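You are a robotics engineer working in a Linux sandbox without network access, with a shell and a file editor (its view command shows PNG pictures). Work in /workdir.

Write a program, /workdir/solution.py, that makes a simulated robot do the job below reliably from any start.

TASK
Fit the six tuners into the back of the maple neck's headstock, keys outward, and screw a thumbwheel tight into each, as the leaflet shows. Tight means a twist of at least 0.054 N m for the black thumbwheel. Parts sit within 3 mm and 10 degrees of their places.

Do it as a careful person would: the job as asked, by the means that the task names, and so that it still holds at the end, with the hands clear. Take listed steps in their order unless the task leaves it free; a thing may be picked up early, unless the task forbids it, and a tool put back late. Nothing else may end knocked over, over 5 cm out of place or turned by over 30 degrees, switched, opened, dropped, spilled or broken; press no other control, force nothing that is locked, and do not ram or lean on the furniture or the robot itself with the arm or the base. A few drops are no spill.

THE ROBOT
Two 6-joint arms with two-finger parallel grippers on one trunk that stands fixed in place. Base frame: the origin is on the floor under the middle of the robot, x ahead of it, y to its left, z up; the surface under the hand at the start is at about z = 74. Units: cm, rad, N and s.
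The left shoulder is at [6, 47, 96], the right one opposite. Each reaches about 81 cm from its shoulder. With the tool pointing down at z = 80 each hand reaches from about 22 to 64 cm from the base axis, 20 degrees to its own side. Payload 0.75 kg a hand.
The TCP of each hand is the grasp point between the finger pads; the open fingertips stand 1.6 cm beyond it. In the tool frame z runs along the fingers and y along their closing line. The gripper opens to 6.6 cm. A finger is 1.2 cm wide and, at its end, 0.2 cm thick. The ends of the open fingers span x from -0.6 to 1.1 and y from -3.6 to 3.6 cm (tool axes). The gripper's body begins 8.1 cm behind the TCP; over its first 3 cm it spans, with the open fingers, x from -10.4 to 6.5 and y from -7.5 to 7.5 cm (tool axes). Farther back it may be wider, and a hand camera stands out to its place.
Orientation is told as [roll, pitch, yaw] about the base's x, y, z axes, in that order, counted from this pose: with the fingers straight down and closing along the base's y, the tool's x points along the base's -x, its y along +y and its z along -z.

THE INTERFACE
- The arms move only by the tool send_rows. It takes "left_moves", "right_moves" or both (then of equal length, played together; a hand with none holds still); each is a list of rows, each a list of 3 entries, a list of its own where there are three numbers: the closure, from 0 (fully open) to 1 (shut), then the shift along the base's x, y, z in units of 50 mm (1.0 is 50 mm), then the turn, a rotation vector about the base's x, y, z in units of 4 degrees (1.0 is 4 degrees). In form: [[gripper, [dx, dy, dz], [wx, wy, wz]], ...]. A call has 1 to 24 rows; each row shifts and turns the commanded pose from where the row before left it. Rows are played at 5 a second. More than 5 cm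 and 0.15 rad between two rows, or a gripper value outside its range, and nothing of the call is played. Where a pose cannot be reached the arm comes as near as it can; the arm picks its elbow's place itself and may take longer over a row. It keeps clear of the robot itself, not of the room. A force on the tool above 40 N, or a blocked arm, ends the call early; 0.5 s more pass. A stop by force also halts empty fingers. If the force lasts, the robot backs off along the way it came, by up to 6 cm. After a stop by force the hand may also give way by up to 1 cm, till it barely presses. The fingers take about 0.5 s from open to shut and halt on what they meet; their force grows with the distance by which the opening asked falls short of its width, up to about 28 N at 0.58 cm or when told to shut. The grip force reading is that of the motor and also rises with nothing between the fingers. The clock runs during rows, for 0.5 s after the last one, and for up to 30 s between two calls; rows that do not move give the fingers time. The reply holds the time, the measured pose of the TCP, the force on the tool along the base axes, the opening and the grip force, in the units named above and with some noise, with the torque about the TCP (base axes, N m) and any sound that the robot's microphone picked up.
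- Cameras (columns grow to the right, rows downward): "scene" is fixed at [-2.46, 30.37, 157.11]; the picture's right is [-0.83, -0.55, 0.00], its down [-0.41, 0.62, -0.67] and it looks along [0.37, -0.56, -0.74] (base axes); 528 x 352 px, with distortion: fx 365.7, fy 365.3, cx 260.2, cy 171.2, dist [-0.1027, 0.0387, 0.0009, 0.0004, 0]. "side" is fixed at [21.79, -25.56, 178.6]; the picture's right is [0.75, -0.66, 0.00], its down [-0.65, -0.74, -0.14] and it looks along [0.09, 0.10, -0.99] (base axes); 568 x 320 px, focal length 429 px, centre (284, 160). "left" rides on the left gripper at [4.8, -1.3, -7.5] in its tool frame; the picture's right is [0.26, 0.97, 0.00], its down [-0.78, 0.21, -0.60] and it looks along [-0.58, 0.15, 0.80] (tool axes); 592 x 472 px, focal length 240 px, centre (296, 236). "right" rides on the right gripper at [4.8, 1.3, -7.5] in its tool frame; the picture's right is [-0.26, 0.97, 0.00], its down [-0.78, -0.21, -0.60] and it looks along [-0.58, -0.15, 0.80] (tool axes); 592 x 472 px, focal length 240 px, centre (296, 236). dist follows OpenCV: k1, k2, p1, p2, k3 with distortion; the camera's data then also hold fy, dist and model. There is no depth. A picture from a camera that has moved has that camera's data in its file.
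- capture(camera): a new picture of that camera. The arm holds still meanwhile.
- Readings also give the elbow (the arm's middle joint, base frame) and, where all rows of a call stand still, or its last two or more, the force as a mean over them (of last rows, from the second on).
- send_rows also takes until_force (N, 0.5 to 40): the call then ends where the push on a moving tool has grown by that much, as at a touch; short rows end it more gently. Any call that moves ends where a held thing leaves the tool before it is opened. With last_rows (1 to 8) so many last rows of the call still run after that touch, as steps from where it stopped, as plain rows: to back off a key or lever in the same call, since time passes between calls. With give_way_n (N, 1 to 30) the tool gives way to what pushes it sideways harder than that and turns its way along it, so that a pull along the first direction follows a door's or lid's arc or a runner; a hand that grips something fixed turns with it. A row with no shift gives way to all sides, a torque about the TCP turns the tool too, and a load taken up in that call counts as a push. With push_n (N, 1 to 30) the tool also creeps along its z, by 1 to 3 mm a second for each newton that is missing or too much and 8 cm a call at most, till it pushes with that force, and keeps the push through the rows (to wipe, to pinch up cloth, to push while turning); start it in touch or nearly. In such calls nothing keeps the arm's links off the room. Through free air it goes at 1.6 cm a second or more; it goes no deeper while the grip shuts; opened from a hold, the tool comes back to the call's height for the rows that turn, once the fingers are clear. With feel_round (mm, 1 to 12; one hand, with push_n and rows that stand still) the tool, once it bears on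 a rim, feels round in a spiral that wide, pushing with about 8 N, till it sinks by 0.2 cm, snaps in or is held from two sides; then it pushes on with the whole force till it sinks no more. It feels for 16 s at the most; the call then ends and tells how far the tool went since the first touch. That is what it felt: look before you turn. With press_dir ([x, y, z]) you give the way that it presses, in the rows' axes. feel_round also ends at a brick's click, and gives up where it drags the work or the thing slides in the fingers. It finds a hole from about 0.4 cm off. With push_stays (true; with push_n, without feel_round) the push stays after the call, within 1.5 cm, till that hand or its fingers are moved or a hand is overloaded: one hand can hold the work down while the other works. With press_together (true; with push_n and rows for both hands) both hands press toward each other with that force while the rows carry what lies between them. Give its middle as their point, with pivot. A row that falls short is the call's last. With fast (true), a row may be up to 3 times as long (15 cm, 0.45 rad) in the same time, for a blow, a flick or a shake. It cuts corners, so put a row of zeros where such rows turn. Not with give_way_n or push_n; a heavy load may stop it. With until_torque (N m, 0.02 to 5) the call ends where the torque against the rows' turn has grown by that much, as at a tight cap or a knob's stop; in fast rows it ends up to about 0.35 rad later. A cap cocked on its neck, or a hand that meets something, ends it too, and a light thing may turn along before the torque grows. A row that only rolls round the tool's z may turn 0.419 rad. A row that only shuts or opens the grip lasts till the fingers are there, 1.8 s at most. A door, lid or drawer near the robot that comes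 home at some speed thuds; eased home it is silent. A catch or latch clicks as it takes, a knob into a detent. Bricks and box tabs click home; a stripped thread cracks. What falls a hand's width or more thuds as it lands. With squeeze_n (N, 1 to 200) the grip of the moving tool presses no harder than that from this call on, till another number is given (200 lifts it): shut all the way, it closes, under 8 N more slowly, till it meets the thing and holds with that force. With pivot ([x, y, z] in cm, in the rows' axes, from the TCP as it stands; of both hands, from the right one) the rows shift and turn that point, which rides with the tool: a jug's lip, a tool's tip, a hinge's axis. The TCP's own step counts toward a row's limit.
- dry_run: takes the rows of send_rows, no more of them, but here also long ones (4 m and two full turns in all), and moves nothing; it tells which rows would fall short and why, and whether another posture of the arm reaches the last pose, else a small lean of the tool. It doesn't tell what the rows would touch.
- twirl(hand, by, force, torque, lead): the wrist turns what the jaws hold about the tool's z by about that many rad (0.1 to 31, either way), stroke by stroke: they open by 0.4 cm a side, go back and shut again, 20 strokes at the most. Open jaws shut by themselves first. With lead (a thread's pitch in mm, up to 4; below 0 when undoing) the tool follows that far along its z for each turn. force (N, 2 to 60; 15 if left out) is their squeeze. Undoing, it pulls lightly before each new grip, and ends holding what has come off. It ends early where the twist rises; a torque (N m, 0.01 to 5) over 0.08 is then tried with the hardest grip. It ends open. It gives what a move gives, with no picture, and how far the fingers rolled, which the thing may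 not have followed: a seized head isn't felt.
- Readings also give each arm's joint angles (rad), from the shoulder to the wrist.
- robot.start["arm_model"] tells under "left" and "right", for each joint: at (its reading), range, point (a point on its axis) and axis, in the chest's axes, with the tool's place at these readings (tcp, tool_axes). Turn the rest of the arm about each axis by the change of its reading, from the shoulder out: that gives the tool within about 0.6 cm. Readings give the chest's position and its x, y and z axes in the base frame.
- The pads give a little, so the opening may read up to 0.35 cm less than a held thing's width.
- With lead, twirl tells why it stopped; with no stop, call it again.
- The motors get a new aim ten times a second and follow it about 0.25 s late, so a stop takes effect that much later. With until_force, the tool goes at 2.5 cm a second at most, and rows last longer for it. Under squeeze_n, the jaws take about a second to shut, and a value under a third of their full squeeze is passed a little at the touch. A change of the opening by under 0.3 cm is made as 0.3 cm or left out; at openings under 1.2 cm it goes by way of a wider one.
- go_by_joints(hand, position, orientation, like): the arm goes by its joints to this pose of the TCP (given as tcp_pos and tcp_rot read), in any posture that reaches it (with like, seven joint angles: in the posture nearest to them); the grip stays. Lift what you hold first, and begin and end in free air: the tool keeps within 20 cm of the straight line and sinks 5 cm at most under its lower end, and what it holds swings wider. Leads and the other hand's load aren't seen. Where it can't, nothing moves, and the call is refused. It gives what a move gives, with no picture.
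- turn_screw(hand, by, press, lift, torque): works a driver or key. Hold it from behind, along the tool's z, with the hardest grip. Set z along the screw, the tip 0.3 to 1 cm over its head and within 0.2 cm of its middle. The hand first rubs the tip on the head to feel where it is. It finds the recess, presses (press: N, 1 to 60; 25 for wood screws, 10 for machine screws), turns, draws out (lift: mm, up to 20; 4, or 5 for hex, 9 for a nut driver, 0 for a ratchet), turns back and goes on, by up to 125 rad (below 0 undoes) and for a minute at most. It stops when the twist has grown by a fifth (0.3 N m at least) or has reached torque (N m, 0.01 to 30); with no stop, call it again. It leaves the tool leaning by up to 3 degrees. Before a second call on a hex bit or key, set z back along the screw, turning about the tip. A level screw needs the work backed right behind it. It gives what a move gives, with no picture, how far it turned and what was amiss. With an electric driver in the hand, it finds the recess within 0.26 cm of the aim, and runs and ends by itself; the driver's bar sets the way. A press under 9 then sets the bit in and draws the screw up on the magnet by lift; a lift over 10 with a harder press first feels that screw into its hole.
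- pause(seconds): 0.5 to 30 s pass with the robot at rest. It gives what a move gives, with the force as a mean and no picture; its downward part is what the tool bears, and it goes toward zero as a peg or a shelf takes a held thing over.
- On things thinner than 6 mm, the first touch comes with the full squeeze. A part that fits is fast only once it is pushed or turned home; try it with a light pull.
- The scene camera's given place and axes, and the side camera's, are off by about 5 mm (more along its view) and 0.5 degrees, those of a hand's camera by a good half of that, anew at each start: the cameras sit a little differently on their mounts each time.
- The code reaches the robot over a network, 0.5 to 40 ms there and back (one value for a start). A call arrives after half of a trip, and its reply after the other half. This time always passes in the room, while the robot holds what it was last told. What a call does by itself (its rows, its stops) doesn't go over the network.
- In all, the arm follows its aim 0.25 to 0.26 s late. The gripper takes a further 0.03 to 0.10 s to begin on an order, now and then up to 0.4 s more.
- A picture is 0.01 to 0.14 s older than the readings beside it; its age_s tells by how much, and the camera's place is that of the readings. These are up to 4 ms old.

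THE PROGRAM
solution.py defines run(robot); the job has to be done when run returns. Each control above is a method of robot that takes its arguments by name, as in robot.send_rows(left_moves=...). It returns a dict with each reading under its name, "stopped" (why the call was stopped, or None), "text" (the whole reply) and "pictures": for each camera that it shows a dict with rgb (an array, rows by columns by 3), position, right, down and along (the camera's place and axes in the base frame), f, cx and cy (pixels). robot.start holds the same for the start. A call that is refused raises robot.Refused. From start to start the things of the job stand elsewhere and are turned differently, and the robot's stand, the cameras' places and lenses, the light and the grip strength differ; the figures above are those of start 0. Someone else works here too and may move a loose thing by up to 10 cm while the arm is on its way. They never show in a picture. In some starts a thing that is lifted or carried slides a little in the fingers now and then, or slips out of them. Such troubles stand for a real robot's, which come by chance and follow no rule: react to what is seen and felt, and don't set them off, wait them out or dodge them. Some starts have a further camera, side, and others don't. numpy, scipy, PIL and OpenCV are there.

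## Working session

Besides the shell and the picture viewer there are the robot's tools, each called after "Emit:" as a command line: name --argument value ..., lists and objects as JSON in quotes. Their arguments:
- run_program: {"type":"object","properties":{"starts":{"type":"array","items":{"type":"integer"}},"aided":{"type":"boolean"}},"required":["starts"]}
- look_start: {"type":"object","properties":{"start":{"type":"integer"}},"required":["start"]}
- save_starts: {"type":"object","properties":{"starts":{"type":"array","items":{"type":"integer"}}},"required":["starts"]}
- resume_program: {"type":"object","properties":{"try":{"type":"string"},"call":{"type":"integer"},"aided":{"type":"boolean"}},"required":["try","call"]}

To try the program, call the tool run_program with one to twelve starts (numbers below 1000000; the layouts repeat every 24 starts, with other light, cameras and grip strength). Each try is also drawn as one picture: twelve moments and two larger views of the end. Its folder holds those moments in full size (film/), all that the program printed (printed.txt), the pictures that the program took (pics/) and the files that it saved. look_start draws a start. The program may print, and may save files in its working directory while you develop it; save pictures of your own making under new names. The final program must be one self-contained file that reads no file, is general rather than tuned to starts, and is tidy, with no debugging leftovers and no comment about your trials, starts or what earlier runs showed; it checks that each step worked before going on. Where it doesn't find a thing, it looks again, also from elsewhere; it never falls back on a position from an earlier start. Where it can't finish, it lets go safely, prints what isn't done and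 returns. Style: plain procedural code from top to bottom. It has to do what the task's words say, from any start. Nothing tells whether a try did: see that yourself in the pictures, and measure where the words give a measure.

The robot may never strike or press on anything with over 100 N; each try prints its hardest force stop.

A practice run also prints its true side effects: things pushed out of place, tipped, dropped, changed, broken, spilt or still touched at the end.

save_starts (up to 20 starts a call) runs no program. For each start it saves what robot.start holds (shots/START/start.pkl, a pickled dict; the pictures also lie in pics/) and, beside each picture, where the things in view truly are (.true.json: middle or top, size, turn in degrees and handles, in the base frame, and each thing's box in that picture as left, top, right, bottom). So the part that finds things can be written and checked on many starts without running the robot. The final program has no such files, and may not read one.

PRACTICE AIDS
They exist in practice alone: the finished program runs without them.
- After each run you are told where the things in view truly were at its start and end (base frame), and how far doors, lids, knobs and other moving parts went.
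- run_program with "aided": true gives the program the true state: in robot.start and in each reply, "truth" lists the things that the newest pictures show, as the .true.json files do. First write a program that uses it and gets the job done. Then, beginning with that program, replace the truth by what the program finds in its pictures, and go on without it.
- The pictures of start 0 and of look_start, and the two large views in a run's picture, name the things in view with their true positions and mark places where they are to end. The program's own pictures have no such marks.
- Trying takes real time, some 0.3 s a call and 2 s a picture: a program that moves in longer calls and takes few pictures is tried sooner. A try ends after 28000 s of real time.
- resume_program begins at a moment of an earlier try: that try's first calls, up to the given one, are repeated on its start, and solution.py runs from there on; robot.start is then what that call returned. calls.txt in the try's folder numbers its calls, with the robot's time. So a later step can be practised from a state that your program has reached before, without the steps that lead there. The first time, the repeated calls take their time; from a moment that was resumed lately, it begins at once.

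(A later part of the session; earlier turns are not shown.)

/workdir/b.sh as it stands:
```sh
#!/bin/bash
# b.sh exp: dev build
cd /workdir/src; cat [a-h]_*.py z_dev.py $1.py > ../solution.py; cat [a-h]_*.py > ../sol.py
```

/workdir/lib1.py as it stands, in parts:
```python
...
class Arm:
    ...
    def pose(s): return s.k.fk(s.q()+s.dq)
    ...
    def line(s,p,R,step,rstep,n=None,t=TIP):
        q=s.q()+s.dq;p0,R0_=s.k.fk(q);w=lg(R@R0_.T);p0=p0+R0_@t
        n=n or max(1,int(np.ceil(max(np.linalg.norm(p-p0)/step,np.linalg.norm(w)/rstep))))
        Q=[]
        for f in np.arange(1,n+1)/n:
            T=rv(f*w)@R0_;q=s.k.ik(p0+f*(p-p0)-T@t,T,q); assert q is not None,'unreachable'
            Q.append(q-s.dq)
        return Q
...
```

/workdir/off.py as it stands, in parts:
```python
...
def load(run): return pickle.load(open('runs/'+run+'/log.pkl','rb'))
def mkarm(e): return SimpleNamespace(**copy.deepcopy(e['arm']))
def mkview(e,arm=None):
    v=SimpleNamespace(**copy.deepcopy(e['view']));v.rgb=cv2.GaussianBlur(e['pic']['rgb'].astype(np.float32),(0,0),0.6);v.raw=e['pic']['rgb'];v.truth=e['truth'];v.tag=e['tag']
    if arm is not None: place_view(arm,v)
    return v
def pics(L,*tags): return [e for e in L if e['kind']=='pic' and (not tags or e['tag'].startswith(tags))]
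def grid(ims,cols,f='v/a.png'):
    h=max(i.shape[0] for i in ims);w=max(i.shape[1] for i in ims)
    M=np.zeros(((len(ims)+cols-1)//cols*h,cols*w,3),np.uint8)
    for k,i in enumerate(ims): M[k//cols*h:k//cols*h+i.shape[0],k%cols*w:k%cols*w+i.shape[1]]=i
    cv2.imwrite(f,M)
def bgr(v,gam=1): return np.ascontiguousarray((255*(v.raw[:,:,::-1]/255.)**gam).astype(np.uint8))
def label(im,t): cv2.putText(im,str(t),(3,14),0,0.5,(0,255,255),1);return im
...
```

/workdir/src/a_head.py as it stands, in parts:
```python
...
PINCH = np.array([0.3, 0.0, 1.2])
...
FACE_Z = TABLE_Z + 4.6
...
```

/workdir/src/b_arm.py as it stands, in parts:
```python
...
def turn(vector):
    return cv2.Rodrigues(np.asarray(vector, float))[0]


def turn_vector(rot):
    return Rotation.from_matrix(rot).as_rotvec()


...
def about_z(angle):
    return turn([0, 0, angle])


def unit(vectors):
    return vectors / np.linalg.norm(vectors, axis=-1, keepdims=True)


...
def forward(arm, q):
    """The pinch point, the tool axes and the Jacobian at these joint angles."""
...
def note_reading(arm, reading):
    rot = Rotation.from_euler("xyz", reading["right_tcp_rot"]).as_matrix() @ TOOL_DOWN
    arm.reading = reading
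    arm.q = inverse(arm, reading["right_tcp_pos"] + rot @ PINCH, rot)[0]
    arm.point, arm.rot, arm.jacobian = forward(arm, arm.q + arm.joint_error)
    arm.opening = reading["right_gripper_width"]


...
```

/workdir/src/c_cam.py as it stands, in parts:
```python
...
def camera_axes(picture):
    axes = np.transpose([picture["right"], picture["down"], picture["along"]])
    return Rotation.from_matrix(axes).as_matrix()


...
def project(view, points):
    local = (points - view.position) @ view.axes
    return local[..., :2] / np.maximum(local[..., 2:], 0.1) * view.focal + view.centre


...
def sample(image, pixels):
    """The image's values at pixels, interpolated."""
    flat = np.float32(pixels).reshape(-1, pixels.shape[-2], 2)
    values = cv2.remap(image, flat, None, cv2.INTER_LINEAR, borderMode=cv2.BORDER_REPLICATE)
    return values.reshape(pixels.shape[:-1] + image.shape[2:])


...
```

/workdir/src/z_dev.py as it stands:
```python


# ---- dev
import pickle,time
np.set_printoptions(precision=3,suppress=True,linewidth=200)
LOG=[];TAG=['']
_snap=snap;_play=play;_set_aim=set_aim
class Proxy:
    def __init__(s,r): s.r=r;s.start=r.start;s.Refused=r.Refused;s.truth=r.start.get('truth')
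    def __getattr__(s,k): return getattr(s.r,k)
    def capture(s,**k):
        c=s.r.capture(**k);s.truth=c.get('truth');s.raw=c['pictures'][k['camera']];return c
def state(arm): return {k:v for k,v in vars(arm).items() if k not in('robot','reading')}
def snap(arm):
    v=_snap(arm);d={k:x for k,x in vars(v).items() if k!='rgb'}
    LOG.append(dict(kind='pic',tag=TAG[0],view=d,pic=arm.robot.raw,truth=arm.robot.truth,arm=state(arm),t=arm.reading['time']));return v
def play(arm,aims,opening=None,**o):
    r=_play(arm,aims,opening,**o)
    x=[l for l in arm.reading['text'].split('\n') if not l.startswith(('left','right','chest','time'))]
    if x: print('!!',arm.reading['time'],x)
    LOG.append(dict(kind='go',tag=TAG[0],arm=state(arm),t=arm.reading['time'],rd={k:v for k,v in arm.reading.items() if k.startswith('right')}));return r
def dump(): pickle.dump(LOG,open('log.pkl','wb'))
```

View /workdir/v/a.png

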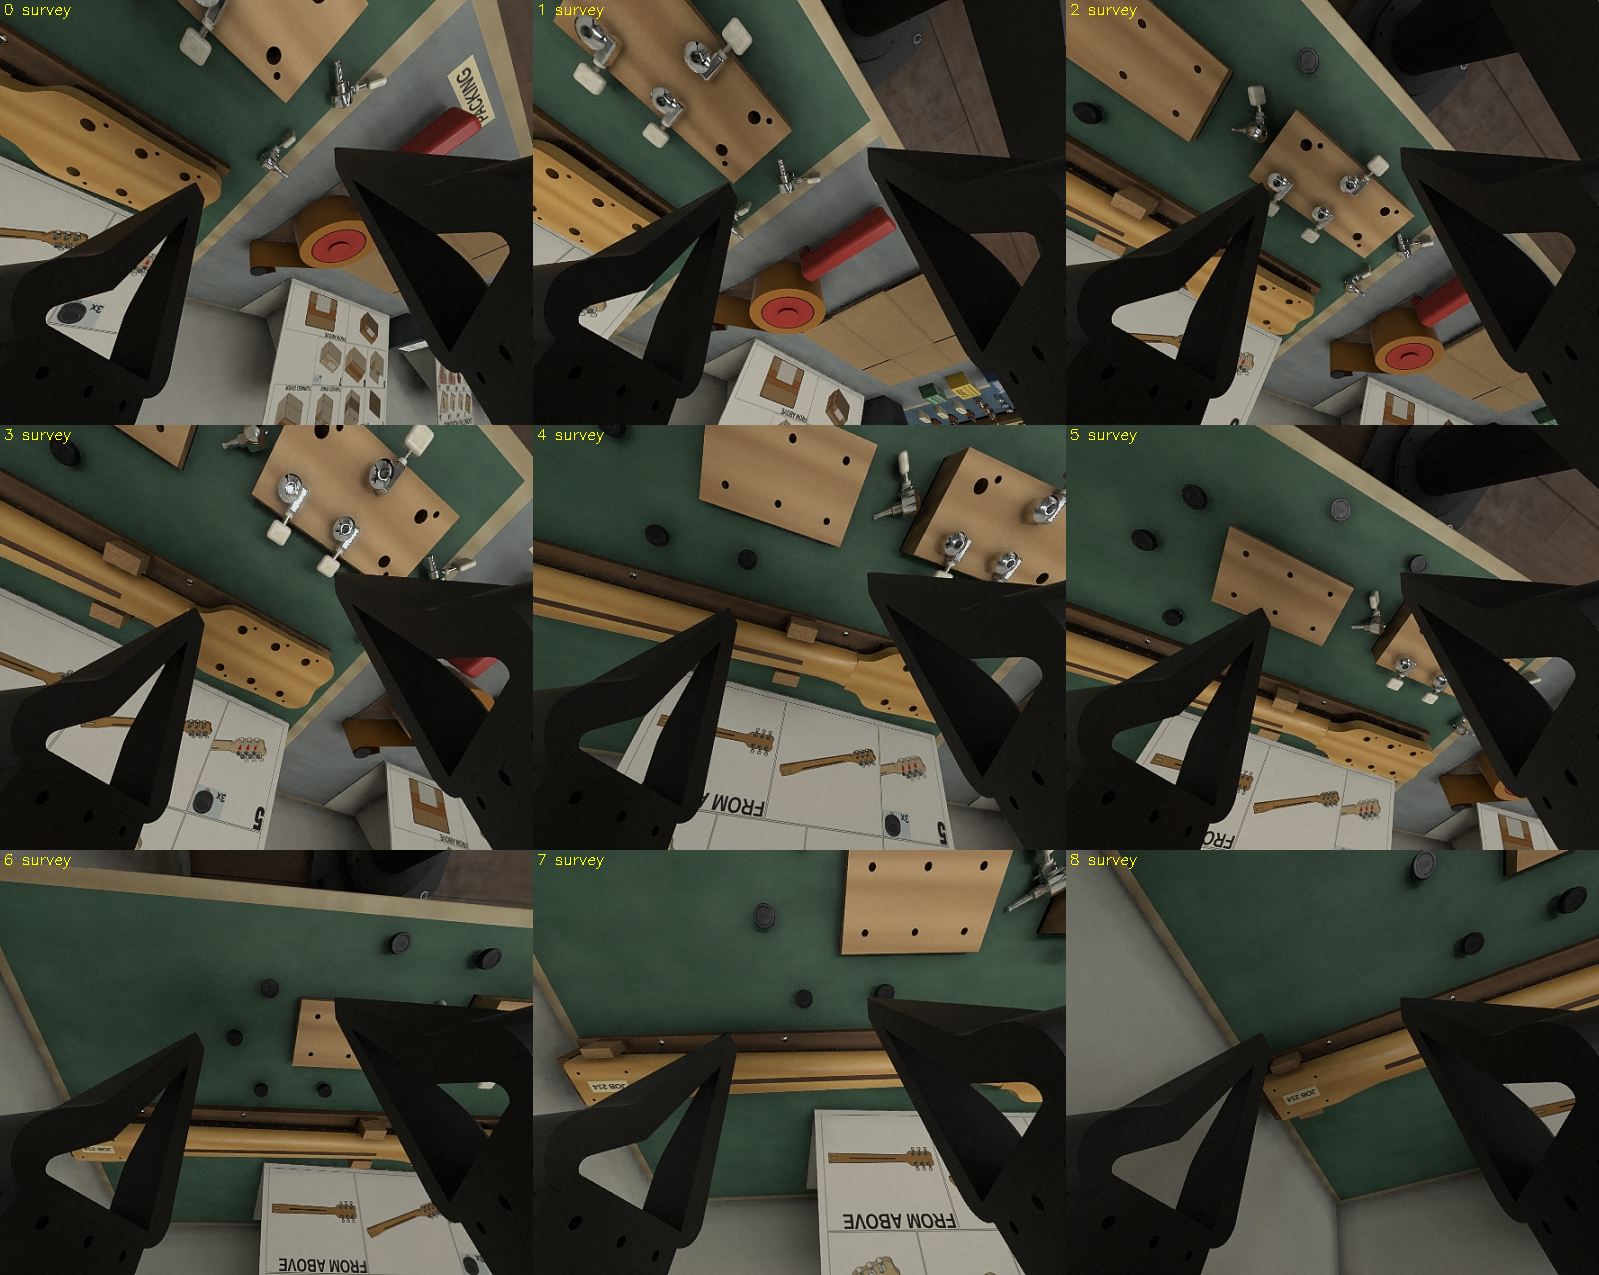

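```bash
cd /workdir; cat > t22.py <<'EOF'
from off import *
ims=[]
for s in (0,12,15,2):
    L=load(f'018_start{s}');P=pics(L,sys.argv[1])
    for e in P[:9 if sys.argv[1]=='tuner' else 6]:
        im=e['pic']['rgb'][30:230,196:396,::-1]
        ims.append(label(cv2.resize(im,None,fx=1.05 if sys.argv[1]=='tuner' else 1.4,fy=1.05 if sys.argv[1]=='tuner' else 1.4,interpolation=cv2.INTER_CUBIC),s))
grid(ims,9 if sys.argv[1]=='tuner' else 6,f'v/{sys.argv[2]}.png')
EOF
python3 t22.py tuner a; python3 t22.py wheel b
```

```text
(no output)
```

View /workdir/v/a.png

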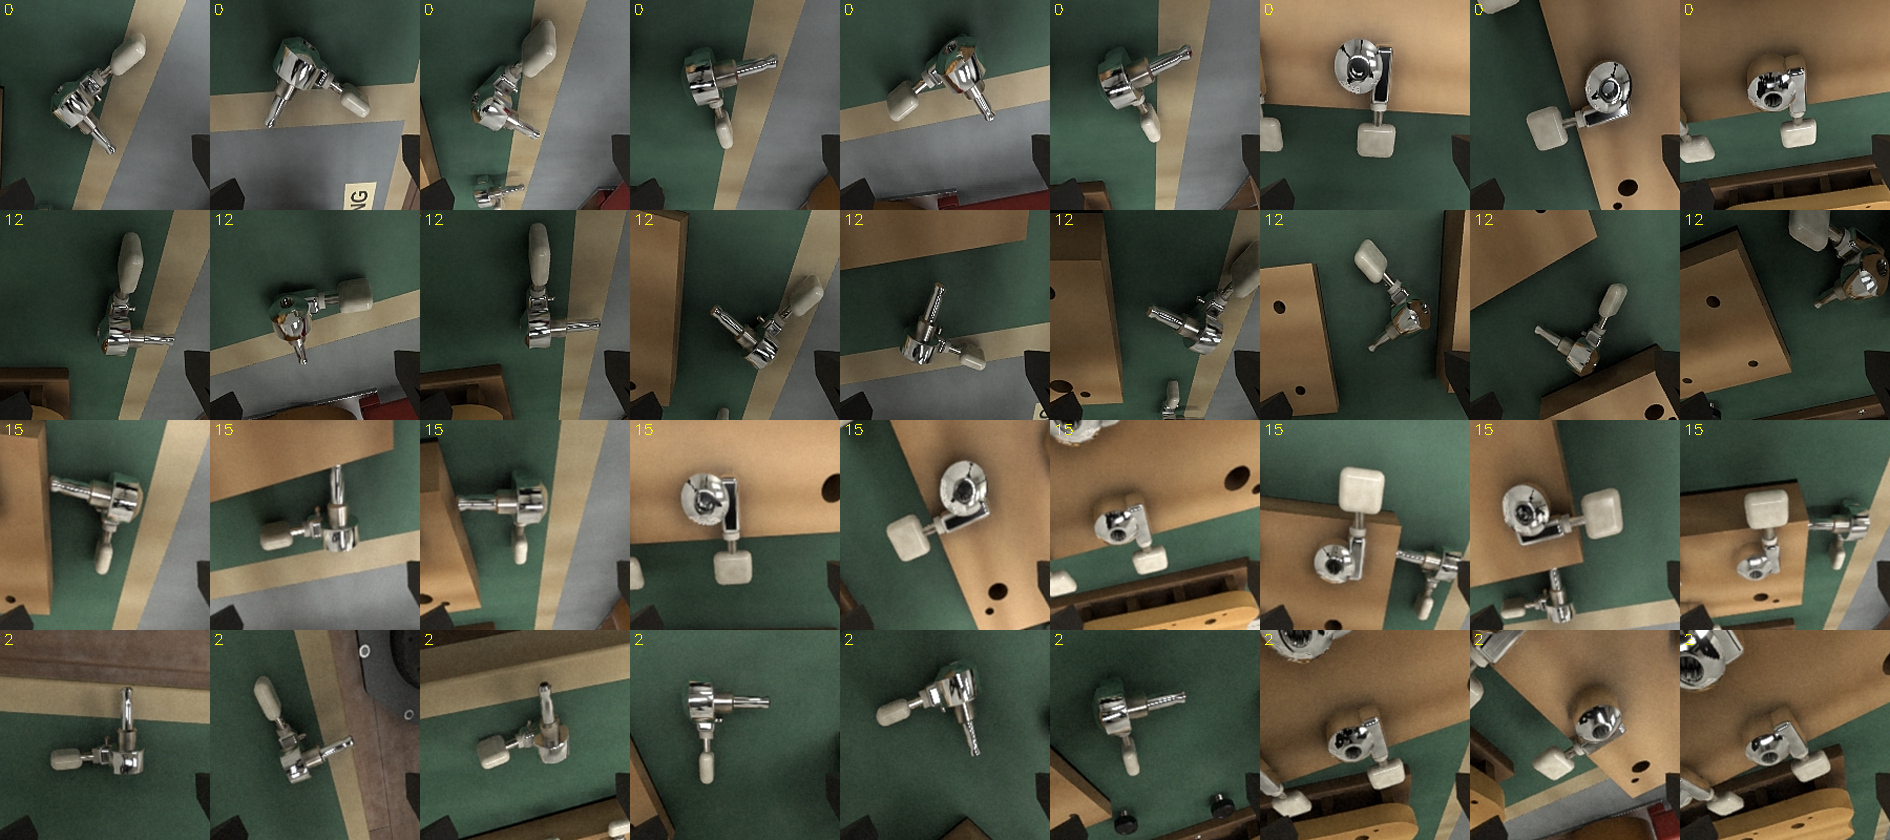

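View /workdir/v/b.png

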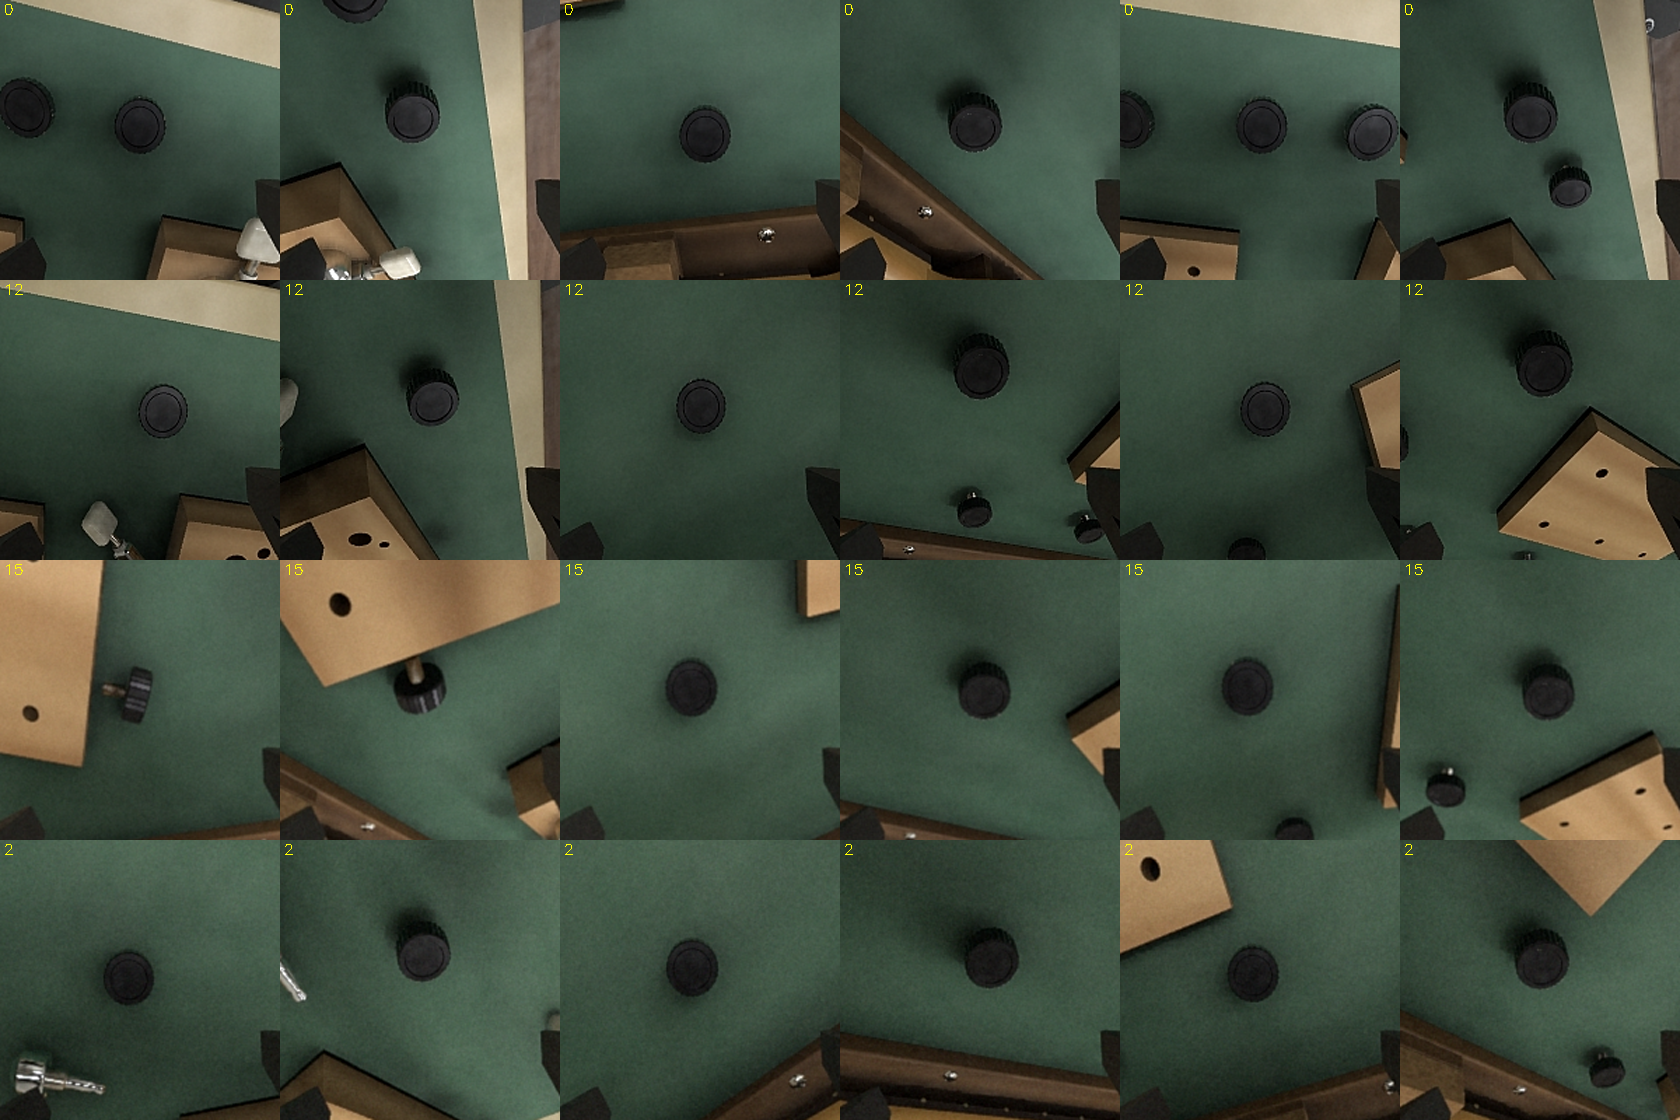

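```bash
cd /workdir; ./b.sh x2
```

```text
(no output)
```

Emit:
run_program --starts '[19]' --aided true

```text
start 19: the program ran to its end; ended at 30 s after 26 calls; force stops 0; side effects: none; picture: runs/019_start19/film.png
truly, at the start (base frame, cm): treble side tuner middle [42.5, 0.0, 76.6], turned -88.0 degrees; treble side tuner middle [42.7, -5.5, 76.6], turned -88.0 degrees; treble side tuner middle [42.9, -11.0, 76.6], turned -88.0 degrees; bass side tuner middle [35.2, -0.2, 76.6], turned -88.0 degrees; bass side tuner middle [35.3, -5.7, 76.6], turned -88.0 degrees; bass side tuner middle [35.5, -11.2, 76.6], turned -88.0 degrees; black thumbwheel middle [30.6, -29.2, 74.8], turned 130.0 degrees; black thumbwheel middle [32.7, -49.2, 74.8], turned 9.0 degrees; black thumbwheel middle [34.3, -19.4, 74.8], turned 49.0 degrees; black thumbwheel middle [47.2, -26.2, 74.8], turned 173.0 degrees; black thumbwheel middle [27.5, -38.0, 74.8], turned 161.0 degrees; black thumbwheel middle [46.2, -32.8, 74.8], turned 77.0 degrees; tuner block middle [39.0, -5.8, 75.6], turned -88.0 degrees; thumbwheel block middle [38.3, -32.0, 74.8], turned -90.0 degrees; maple guitar neck middle [54.3, -34.2, 77.6], turned -90.0 degrees; red tape gun middle [45.7, 14.4, 76.9], turned 2.0 degrees
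truly, at the end (base frame, cm): treble side tuner middle [42.5, 0.0, 76.6], turned -88.0 degrees; treble side tuner middle [42.7, -5.5, 76.6], turned -88.0 degrees; treble side tuner middle [42.9, -11.0, 76.6], turned -88.0 degrees; bass side tuner middle [35.2, -0.2, 76.6], turned -88.0 degrees; bass side tuner middle [35.3, -5.7, 76.6], turned -88.0 degrees; bass side tuner middle [35.5, -11.2, 76.6], turned -88.0 degrees; black thumbwheel middle [30.6, -29.2, 74.8], turned 130.0 degrees; black thumbwheel middle [32.7, -49.2, 74.8], turned 9.0 degrees; black thumbwheel middle [34.3, -19.4, 74.8], turned 49.0 degrees; black thumbwheel middle [47.2, -26.2, 74.8], turned 173.0 degrees; black thumbwheel middle [27.5, -38.0, 74.8], turned 161.0 degrees; black thumbwheel middle [46.2, -32.8, 74.8], turned 77.0 degrees; tuner block middle [39.0, -5.8, 75.6], turned -88.0 degrees; thumbwheel block middle [38.3, -32.0, 74.8], turned -90.0 degrees; red tape gun middle [45.7, 14.4, 76.9], turned 2.0 degrees; maple guitar neck middle [54.3, -34.2, 77.6], turned -90.0 degrees
truly, parts that move: brown carton back bottom flap turns from 90 (shut) to 0 (open) degrees: 0 at the start, 0 to 0 on the way, 0 at the end; brown carton right bottom flap turns from 90 (shut) to 0 (open) degrees: -0 at the start, -0 to -0 on the way, -0 at the end
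```

```bash
cd /workdir; cat > t23.py <<'EOF'
from off import *
L=[e for e in load('019_start19') if e['kind']=='left']
grid([label(np.ascontiguousarray((255*(e['pic']['rgb'][:330,:,::-1]/255.)**.6).astype(np.uint8)),i) for i,e in enumerate(L[:9])],3)
EOF
python3 t23.py
```

```text
(no output)
```

View /workdir/v/a.png

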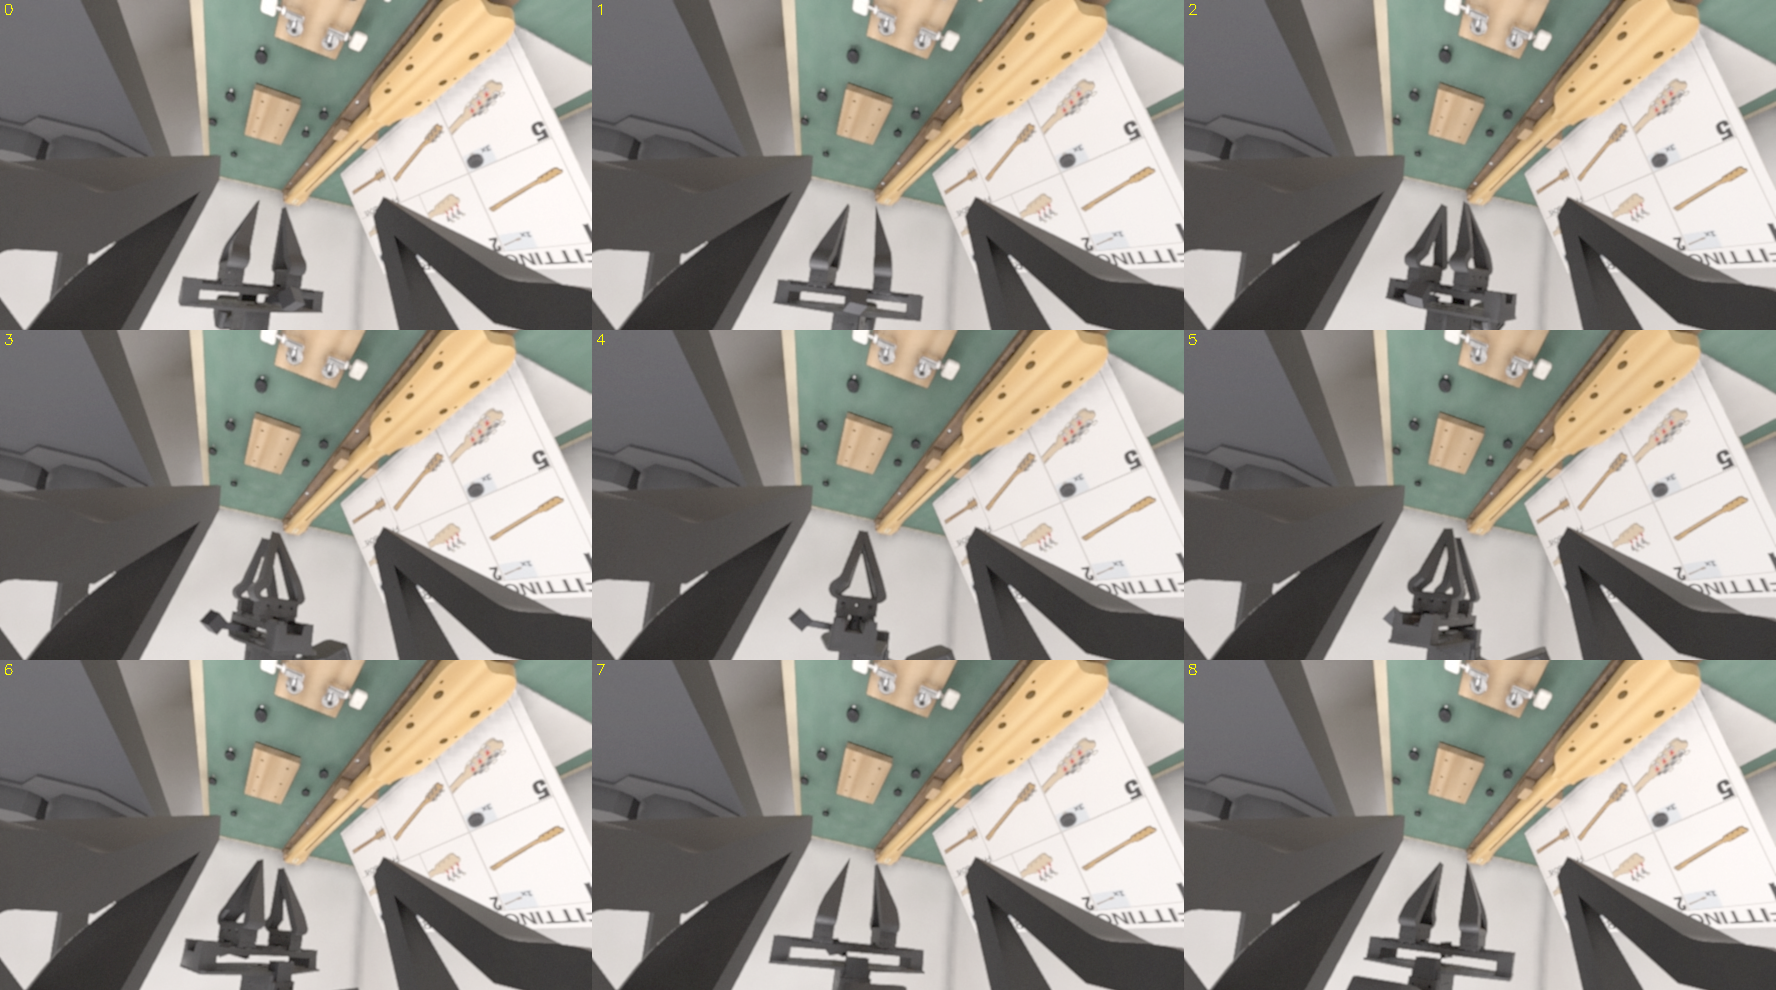

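```bash
cd /workdir; cat > t23.py <<'EOF'
from off import *
L=[e for e in load('019_start19') if e['kind']=='left']
def V(e):
    p=e['pic'];return SimpleNamespace(position=np.array(p['position']),axes=camera_axes(p),focal=p['f'],centre=np.array([p['cx'],p['cy']])-.5,raw=p['rgb'])
e=L[1];v=V(e);a=e['arm'];print(project(v,a['point']+a['rot']@(np.array([.3,0,1.6])-PINCH)))
want=np.array([(848+877)/2-592,206.])
cur=project(v,a['point']+a['rot']@(np.array([.3,0,1.6])-PINCH))
ray=lambda p:v.axes@unit(np.r_[(p-v.centre)/v.focal,1]);C=turn(np.cross(ray(want),ray(cur)))
ims=[]
for i,ax,off in((4,0,0),(1,1,.3),(7,1,.3)):
    e=L[i];v=V(e);v.axes=C@v.axes;a=e['arm']
    S=28;u,w=np.meshgrid(np.arange(-11*S,9*S)/S,np.arange(-17*S,3*S)/S)
    X=np.zeros(u.shape+(3,));X[...,ax]=u;X[...,2]=w;X[...,1-ax]=off
    print((v.position-a['point'])@a['rot']+PINCH)
    im=sample(bgr(v,.6),project(v,a['point']+(X-PINCH)@a['rot'].T))
    for k in range(-16,9,2):
        cv2.line(im,((k+11)*S,0),((k+11)*S,20*S),(0,0,255) if k==0 else(255,150,0),1);cv2.line(im,(0,(k+17)*S),(20*S,(k+17)*S),(0,0,255) if k==0 else(255,150,0),1)
    ims.append(im)
grid(ims,3)
EOF
python3 t23.py
```

```text
[261.255 221.62 ]
[ 0.392 26.75  -6.463]
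[26.616  4.636 -6.422]
[-25.974   4.889  -6.974]
```

View /workdir/v/a.png

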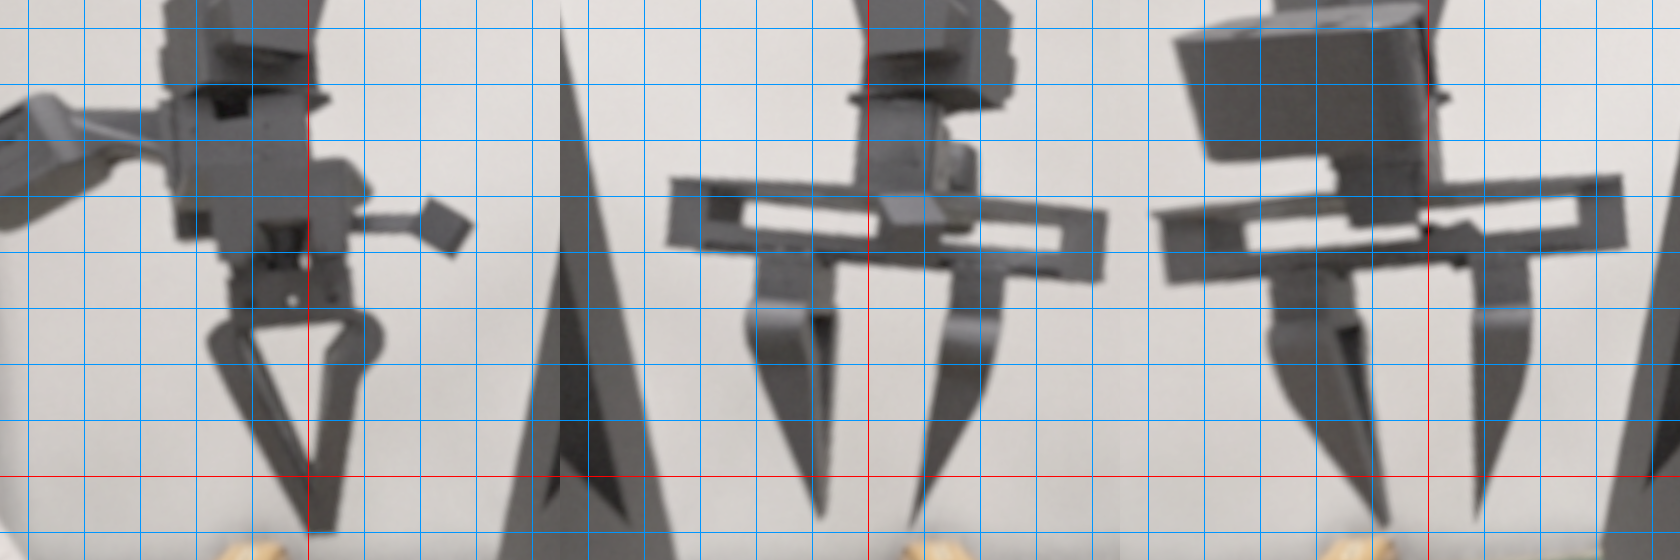

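```bash
cd /workdir; cat >> src/c_cam.py <<'EOF'
def calibrate(arm, sightings):
    """Fit the joints' errors and the camera's tilt so that all sightings of the headstock agree.

    Returns the headstock's pose.
    """
    mount, axes = arm.finger_mount

    def misfit(x):
        errors = [x[:6] / 0.05, x[6:9] / 0.005, x[9:12] / 0.03, x[14:] / 0.01]
        for view, (position, rot) in sightings:
            point, tool, _ = forward(arm, view.q + x[:6])
            tool = tool @ turn(x[6:9])
            seen = np.r_[x[12:14], FACE_Z] + about_z(x[14]) @ position
            errors += [(point + tool @ (mount + x[9:12]) - seen) / 0.05,
                       turn_vector(tool @ axes @ (about_z(x[14]) @ rot).T) / 0.003]
        return np.concatenate(errors)

    view, (position, _) = sightings[0]
    guess = np.r_[np.zeros(12), (view.position - position)[:2], 0]
    x = least_squares(misfit, guess, loss="soft_l1", f_scale=2).x
    arm.joint_error = x[:6]
    arm.mount = (turn(x[6:9]) @ (mount + x[9:12]), turn(x[6:9]) @ axes)
    note_reading(arm, arm.reading)
    return SimpleNamespace(point=np.r_[x[12:14], FACE_Z], rot=about_z(x[14]))


EOF
cat > src/d_parts.py <<'EOF'
# ---------------------------------------------------------------- the parts' shapes

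def cone(*rings, middle=(0, 0)):
    """Corner points of a round piece along z, from pairs of radius and height."""
    angles = np.linspace(0, 2 * np.pi, 24, endpoint=False)
    return np.vstack([np.c_[middle[0] + r * np.cos(angles), middle[1] + r * np.sin(angles), np.full(24, z)]
                      for r, z in rings])


def rounded_box(low, high, radius):
    ways = np.array([way for way in np.ndindex(5, 5, 5) if way != (2, 2, 2)]) - 2.0
    ways = ways[(ways != 0).all(1) | (np.abs(ways).max(1) == 2)]
    corners = [np.where(ways + tie > 0, np.subtract(high, radius), np.add(low, radius))
               for tie in np.array(list(np.ndindex(2, 2, 2))) - 0.5]
    return np.unique(np.vstack([corner + radius * unit(ways) for corner in corners]), axis=0)


def tuner_pieces(side):
    """Key, drum, gear box, collar, shaft, bushing, post and pin. The origin is the middle of the
    face that rests on the wood; z points to the dome, and y to the key on the treble side."""
    pieces = [rounded_box([-1.8, 2.35, 0.15], [0, 3.87, 0.85], 0.28),
              cone((0.95, 0), (0.95, 1.05), (0.4, 1.4)),
              rounded_box([-1.3, -0.55, 0], [-0.55, 1.55, 0.9], 0.1),
              cone((0.33, 1.55), (0.33, 1.85), middle=(-0.9, 0.5))[:, [0, 2, 1]],
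              cone((0.17, 1.85), (0.17, 2.35), middle=(-0.9, 0.5))[:, [0, 2, 1]],
              cone((0.45, 0), (0.45, -0.9)),
              cone((0.28, 0), (0.28, -2.6)),
              cone((0.12, 0), (0.12, -0.4), middle=(-1.05, 0.8))]
    return [piece * [1, side, 1] for piece in pieces]


PIECES = {"treble": tuner_pieces(1), "bass": tuner_pieces(-1),
          "wheel": [cone((0.95, 0.05), (0.95, 0.8)), cone((0.22, 0.05), (0.22, -0.8))]}


def outline(pieces, eye, spacing):
    """Points on the outline of convex pieces as seen from an eye, and their outward normals."""
    along = unit(-eye)
    right = unit(np.cross(along, np.eye(3)[np.abs(along).argmin()]))
    axes = np.transpose([right, np.cross(along, right), along])

    def flat(points):
        local = (points - eye) @ axes
        return local[:, :2] / local[:, 2:] * np.linalg.norm(eye)

    hulls, points, normals, owners = [], [], [], []
    for k, piece in enumerate(pieces):
        corners = piece[cv2.convexHull(np.float32(flat(piece)), returnPoints=False)[:, 0]]
        corners = np.vstack([corners, corners[:1]])
        hulls.append(flat(corners))
        lengths = np.r_[0, np.cumsum(np.linalg.norm(np.diff(hulls[k], axis=0), axis=1))]
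        marks = np.arange(spacing / 2, lengths[-1], spacing)
        edge = np.searchsorted(lengths, marks) - 1
        ways = corners[edge + 1] - corners[edge]
        points.append(corners[edge] + ways * ((marks - lengths[edge]) / np.diff(lengths)[edge])[:, None])
        normals.append(unit(np.cross(ways, points[k] - eye)))
        owners += [k] * len(marks)
    points, normals, owners = np.vstack(points), np.vstack(normals), np.array(owners)
    beside, free = flat(points + 0.12 * normals), np.ones(len(points), bool)
    for k, hull in enumerate(hulls):
        ways, gaps = np.diff(hull, axis=0), beside[:, None] - hull[:-1]
        free &= (owners == k) | (ways[:, 0] * gaps[..., 1] < ways[:, 1] * gaps[..., 0]).any(1)
    return points[free], normals[free]


EOF
./b.sh x1; cat > t24.py <<'EOF'
from off import *
from scipy.spatial import ConvexHull
print([len(p) for p in PIECES['treble']])
t=time.time();p,n=outline(PIECES['treble'],np.array([10,3,5.]),.15);print(time.time()-t,len(p))
for kind,com in(('treble',[-.25,.4,.35]),('treble',[-.4,1.0,.3]),('wheel',[0,0,.35])):
    X=np.vstack(PIECES[kind]);H=ConvexHull(X);com=np.array(com)
    rng=np.random.default_rng(0);U=unit(rng.normal(size=(300,3)));res=[]
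    for u in U:
        for it in range(1500):
            k=(X@u).argmin();g=(com-X[k]);g-=u*(g@u);u=unit(u-g*(.01 if it<1000 else .002))
        res.append(u)
    out=[]
    for u in res:
        for o in out:
            if (o[0]@u if kind!='wheel' else 1-abs(o[0][2]-u[2])*.1)>.995: o[1]+=1;break
        else: out.append([u,1])
    print(kind,com)
    for u,c in sorted(out,key=lambda o:-o[1]): print(u,c,round(-(X@u).min(),2),round(np.degrees(np.arccos(u[2]))))
EOF
python3 t24.py; python3 - <<'EOF'
import json,glob
for s in range(24):
    T=json.load(open(glob.glob(f'/workdir/shots/{s}/pics/*scene.true.json')[0]))
    T=T if isinstance(T,list) else T.get('things',T)
    print(s,[(t['name'][:4],t['tilt'],t['centre'][2]) for t in T if ('side tuner' in t['name'] or 'black' in t['name']) and t['tilt']>3])
EOF
```

```text
[152, 72, 152, 48, 48, 48, 48, 48]
0.0018680095672607422 125
treble [-0.25  0.4   0.35]
[-0.965 -0.261 -0.001] 96 0.95 90
[0.924 0.114 0.365] 45 1.22 69
[ 0.096 -0.124 -0.988] 39 1.44 171
[0.353 0.935 0.001] 35 0.95 90
[ 0.499  0.045 -0.866] 33 1.41 150
[-0.494 -0.211 -0.843] 18 1.39 147
[ 0.987  0.163 -0.   ] 16 1.36 90
[-0.001 -0.631  0.776] 9 2.21 39
[-0.609  0.793 -0.001] 6 0.94 90
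[-0.383  0.924 -0.001] 3 0.94 90
treble [-0.4  1.   0.3]
[ 0.059 -0.142 -0.988] 63 1.44 171
[-0.928 -0.279  0.249] 56 0.92 76
[0.924 0.116 0.366] 53 1.22 69
[-0.966 -0.259  0.001] 37 0.95 90
[ 0.499  0.044 -0.865] 28 1.42 150
[-0.001 -0.631  0.776] 20 2.21 39
[0.355 0.935 0.   ] 17 0.95 90
[0.987 0.162 0.   ] 17 1.36 90
[0.364 0.899 0.244] 5 0.91 76
[-0.371  0.895  0.247] 2 0.91 76
[-0.383  0.924  0.001] 2 0.94 90
wheel [0.   0.   0.35]
[ 0.463 -0.604  0.649] 108 0.68 50
[0.793 0.609 0.   ] 107 0.94 90
[ 0.001  0.002 -1.   ] 83 0.8 180
[-0. -0.  1.] 2 0.8 0
0 [('treb', 90, 75.3), ('bass', 90, 75.3)]
1 []
2 [('treb', 90, 75.3), ('bass', 90, 75.3)]
3 []
4 []
5 [('treb', 90, 75.3)]
6 [('bass', 90, 75.3)]
7 [('bass', 90, 75.3), ('blac', 6, 75.5)]
8 [('bass', 90, 75.3)]
9 []
10 [('treb', 90, 75.3), ('bass', 90, 75.3)]
11 [('bass', 90, 75.3)]
12 [('treb', 90, 75.3), ('bass', 90, 75.3), ('bass', 64, 74.8)]
13 []
14 [('treb', 90, 75.3), ('treb', 90, 75.3), ('bass', 90, 75.3)]
15 [('treb', 90, 75.3), ('blac', 90, 74.9)]
16 []
17 [('bass', 90, 75.3)]
18 [('treb', 90, 75.3), ('bass', 90, 75.3)]
19 []
20 [('treb', 90, 75.3), ('bass', 90, 75.3)]
21 [('treb', 90, 75.3), ('bass', 90, 75.3), ('blac', 6, 75.5)]
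22 []
23 [('bass', 90, 75.3)]
```

```bash
cd /workdir; cat > t25.py <<'EOF'
from off import *
FINGER = np.array([[1.62,-0.19,0.79,0.4],[-0.9,-1.12,1.3,1.46],[-3.2,-2.0,1.95,2.0],[-4.2,-2.4,3.0,2.1],[-5.6,-2.7,3.0,2.1]])
def finger_pieces(opening):
    rings=[np.array([[x,opening/2+y,z] for x in(a,b) for y in(0,t)]) for z,a,b,t in FINGER]
    return [np.vstack(pair)*[1,s,1]-PINCH for s in(-1,1) for pair in zip(rings,rings[1:])]
L=load('018_start0');e=pics(L,'tuner')[1];arm=mkarm(e);v=mkview(e,arm)
im=bgr(v,.5)
for p in finger_pieces(v.opening):
    cv2.polylines(im,[np.int32(cv2.convexHull(np.float32(project(v,v.point+p@v.rot.T))))],True,(0,0,255),1)
ims=[im]
L=[e for e in load('017_start8') if e['kind']=='pic'];print([(e['tag'],round(e['rd']['right_gripper_width'],1)) for e in L])
L+=[e for e in load('009_start8') if e['kind']=='pic']
seen=set()
for e in L:
    w=e['rd']['right_gripper_width']
    if round(w) in seen or w>6: continue
    seen.add(round(w))
    eye=SimpleNamespace(position=arm.given_mount[0]+[-.005,-.169,.291],axes=arm.given_mount[1],focal=e['pic']['f'],centre=np.array([e['pic']['cx'],e['pic']['cy']])-.5,raw=e['pic']['rgb'])
    im=bgr(eye,.5)
    for p in finger_pieces(w): cv2.polylines(im,[np.int32(cv2.convexHull(np.float32(project(eye,p))))],True,(0,0,255),1)
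    ims.append(label(im,w))
grid(ims[:3],3)
EOF
python3 t25.py
```

```text
[('over [0.45, 0]', 1.8), ('   ', 1.8), ('   ', 1.8), ('over [0, 0.38]', 1.8), ('   ', 1.8), ('   ', 1.8), ('over [-0.32, 0]', 1.8), ('   ', 1.8), ('   ', 1.8), ('over [0, -0.26]', 1.8), ('   ', 1.8), ('   ', 1.8)]
```

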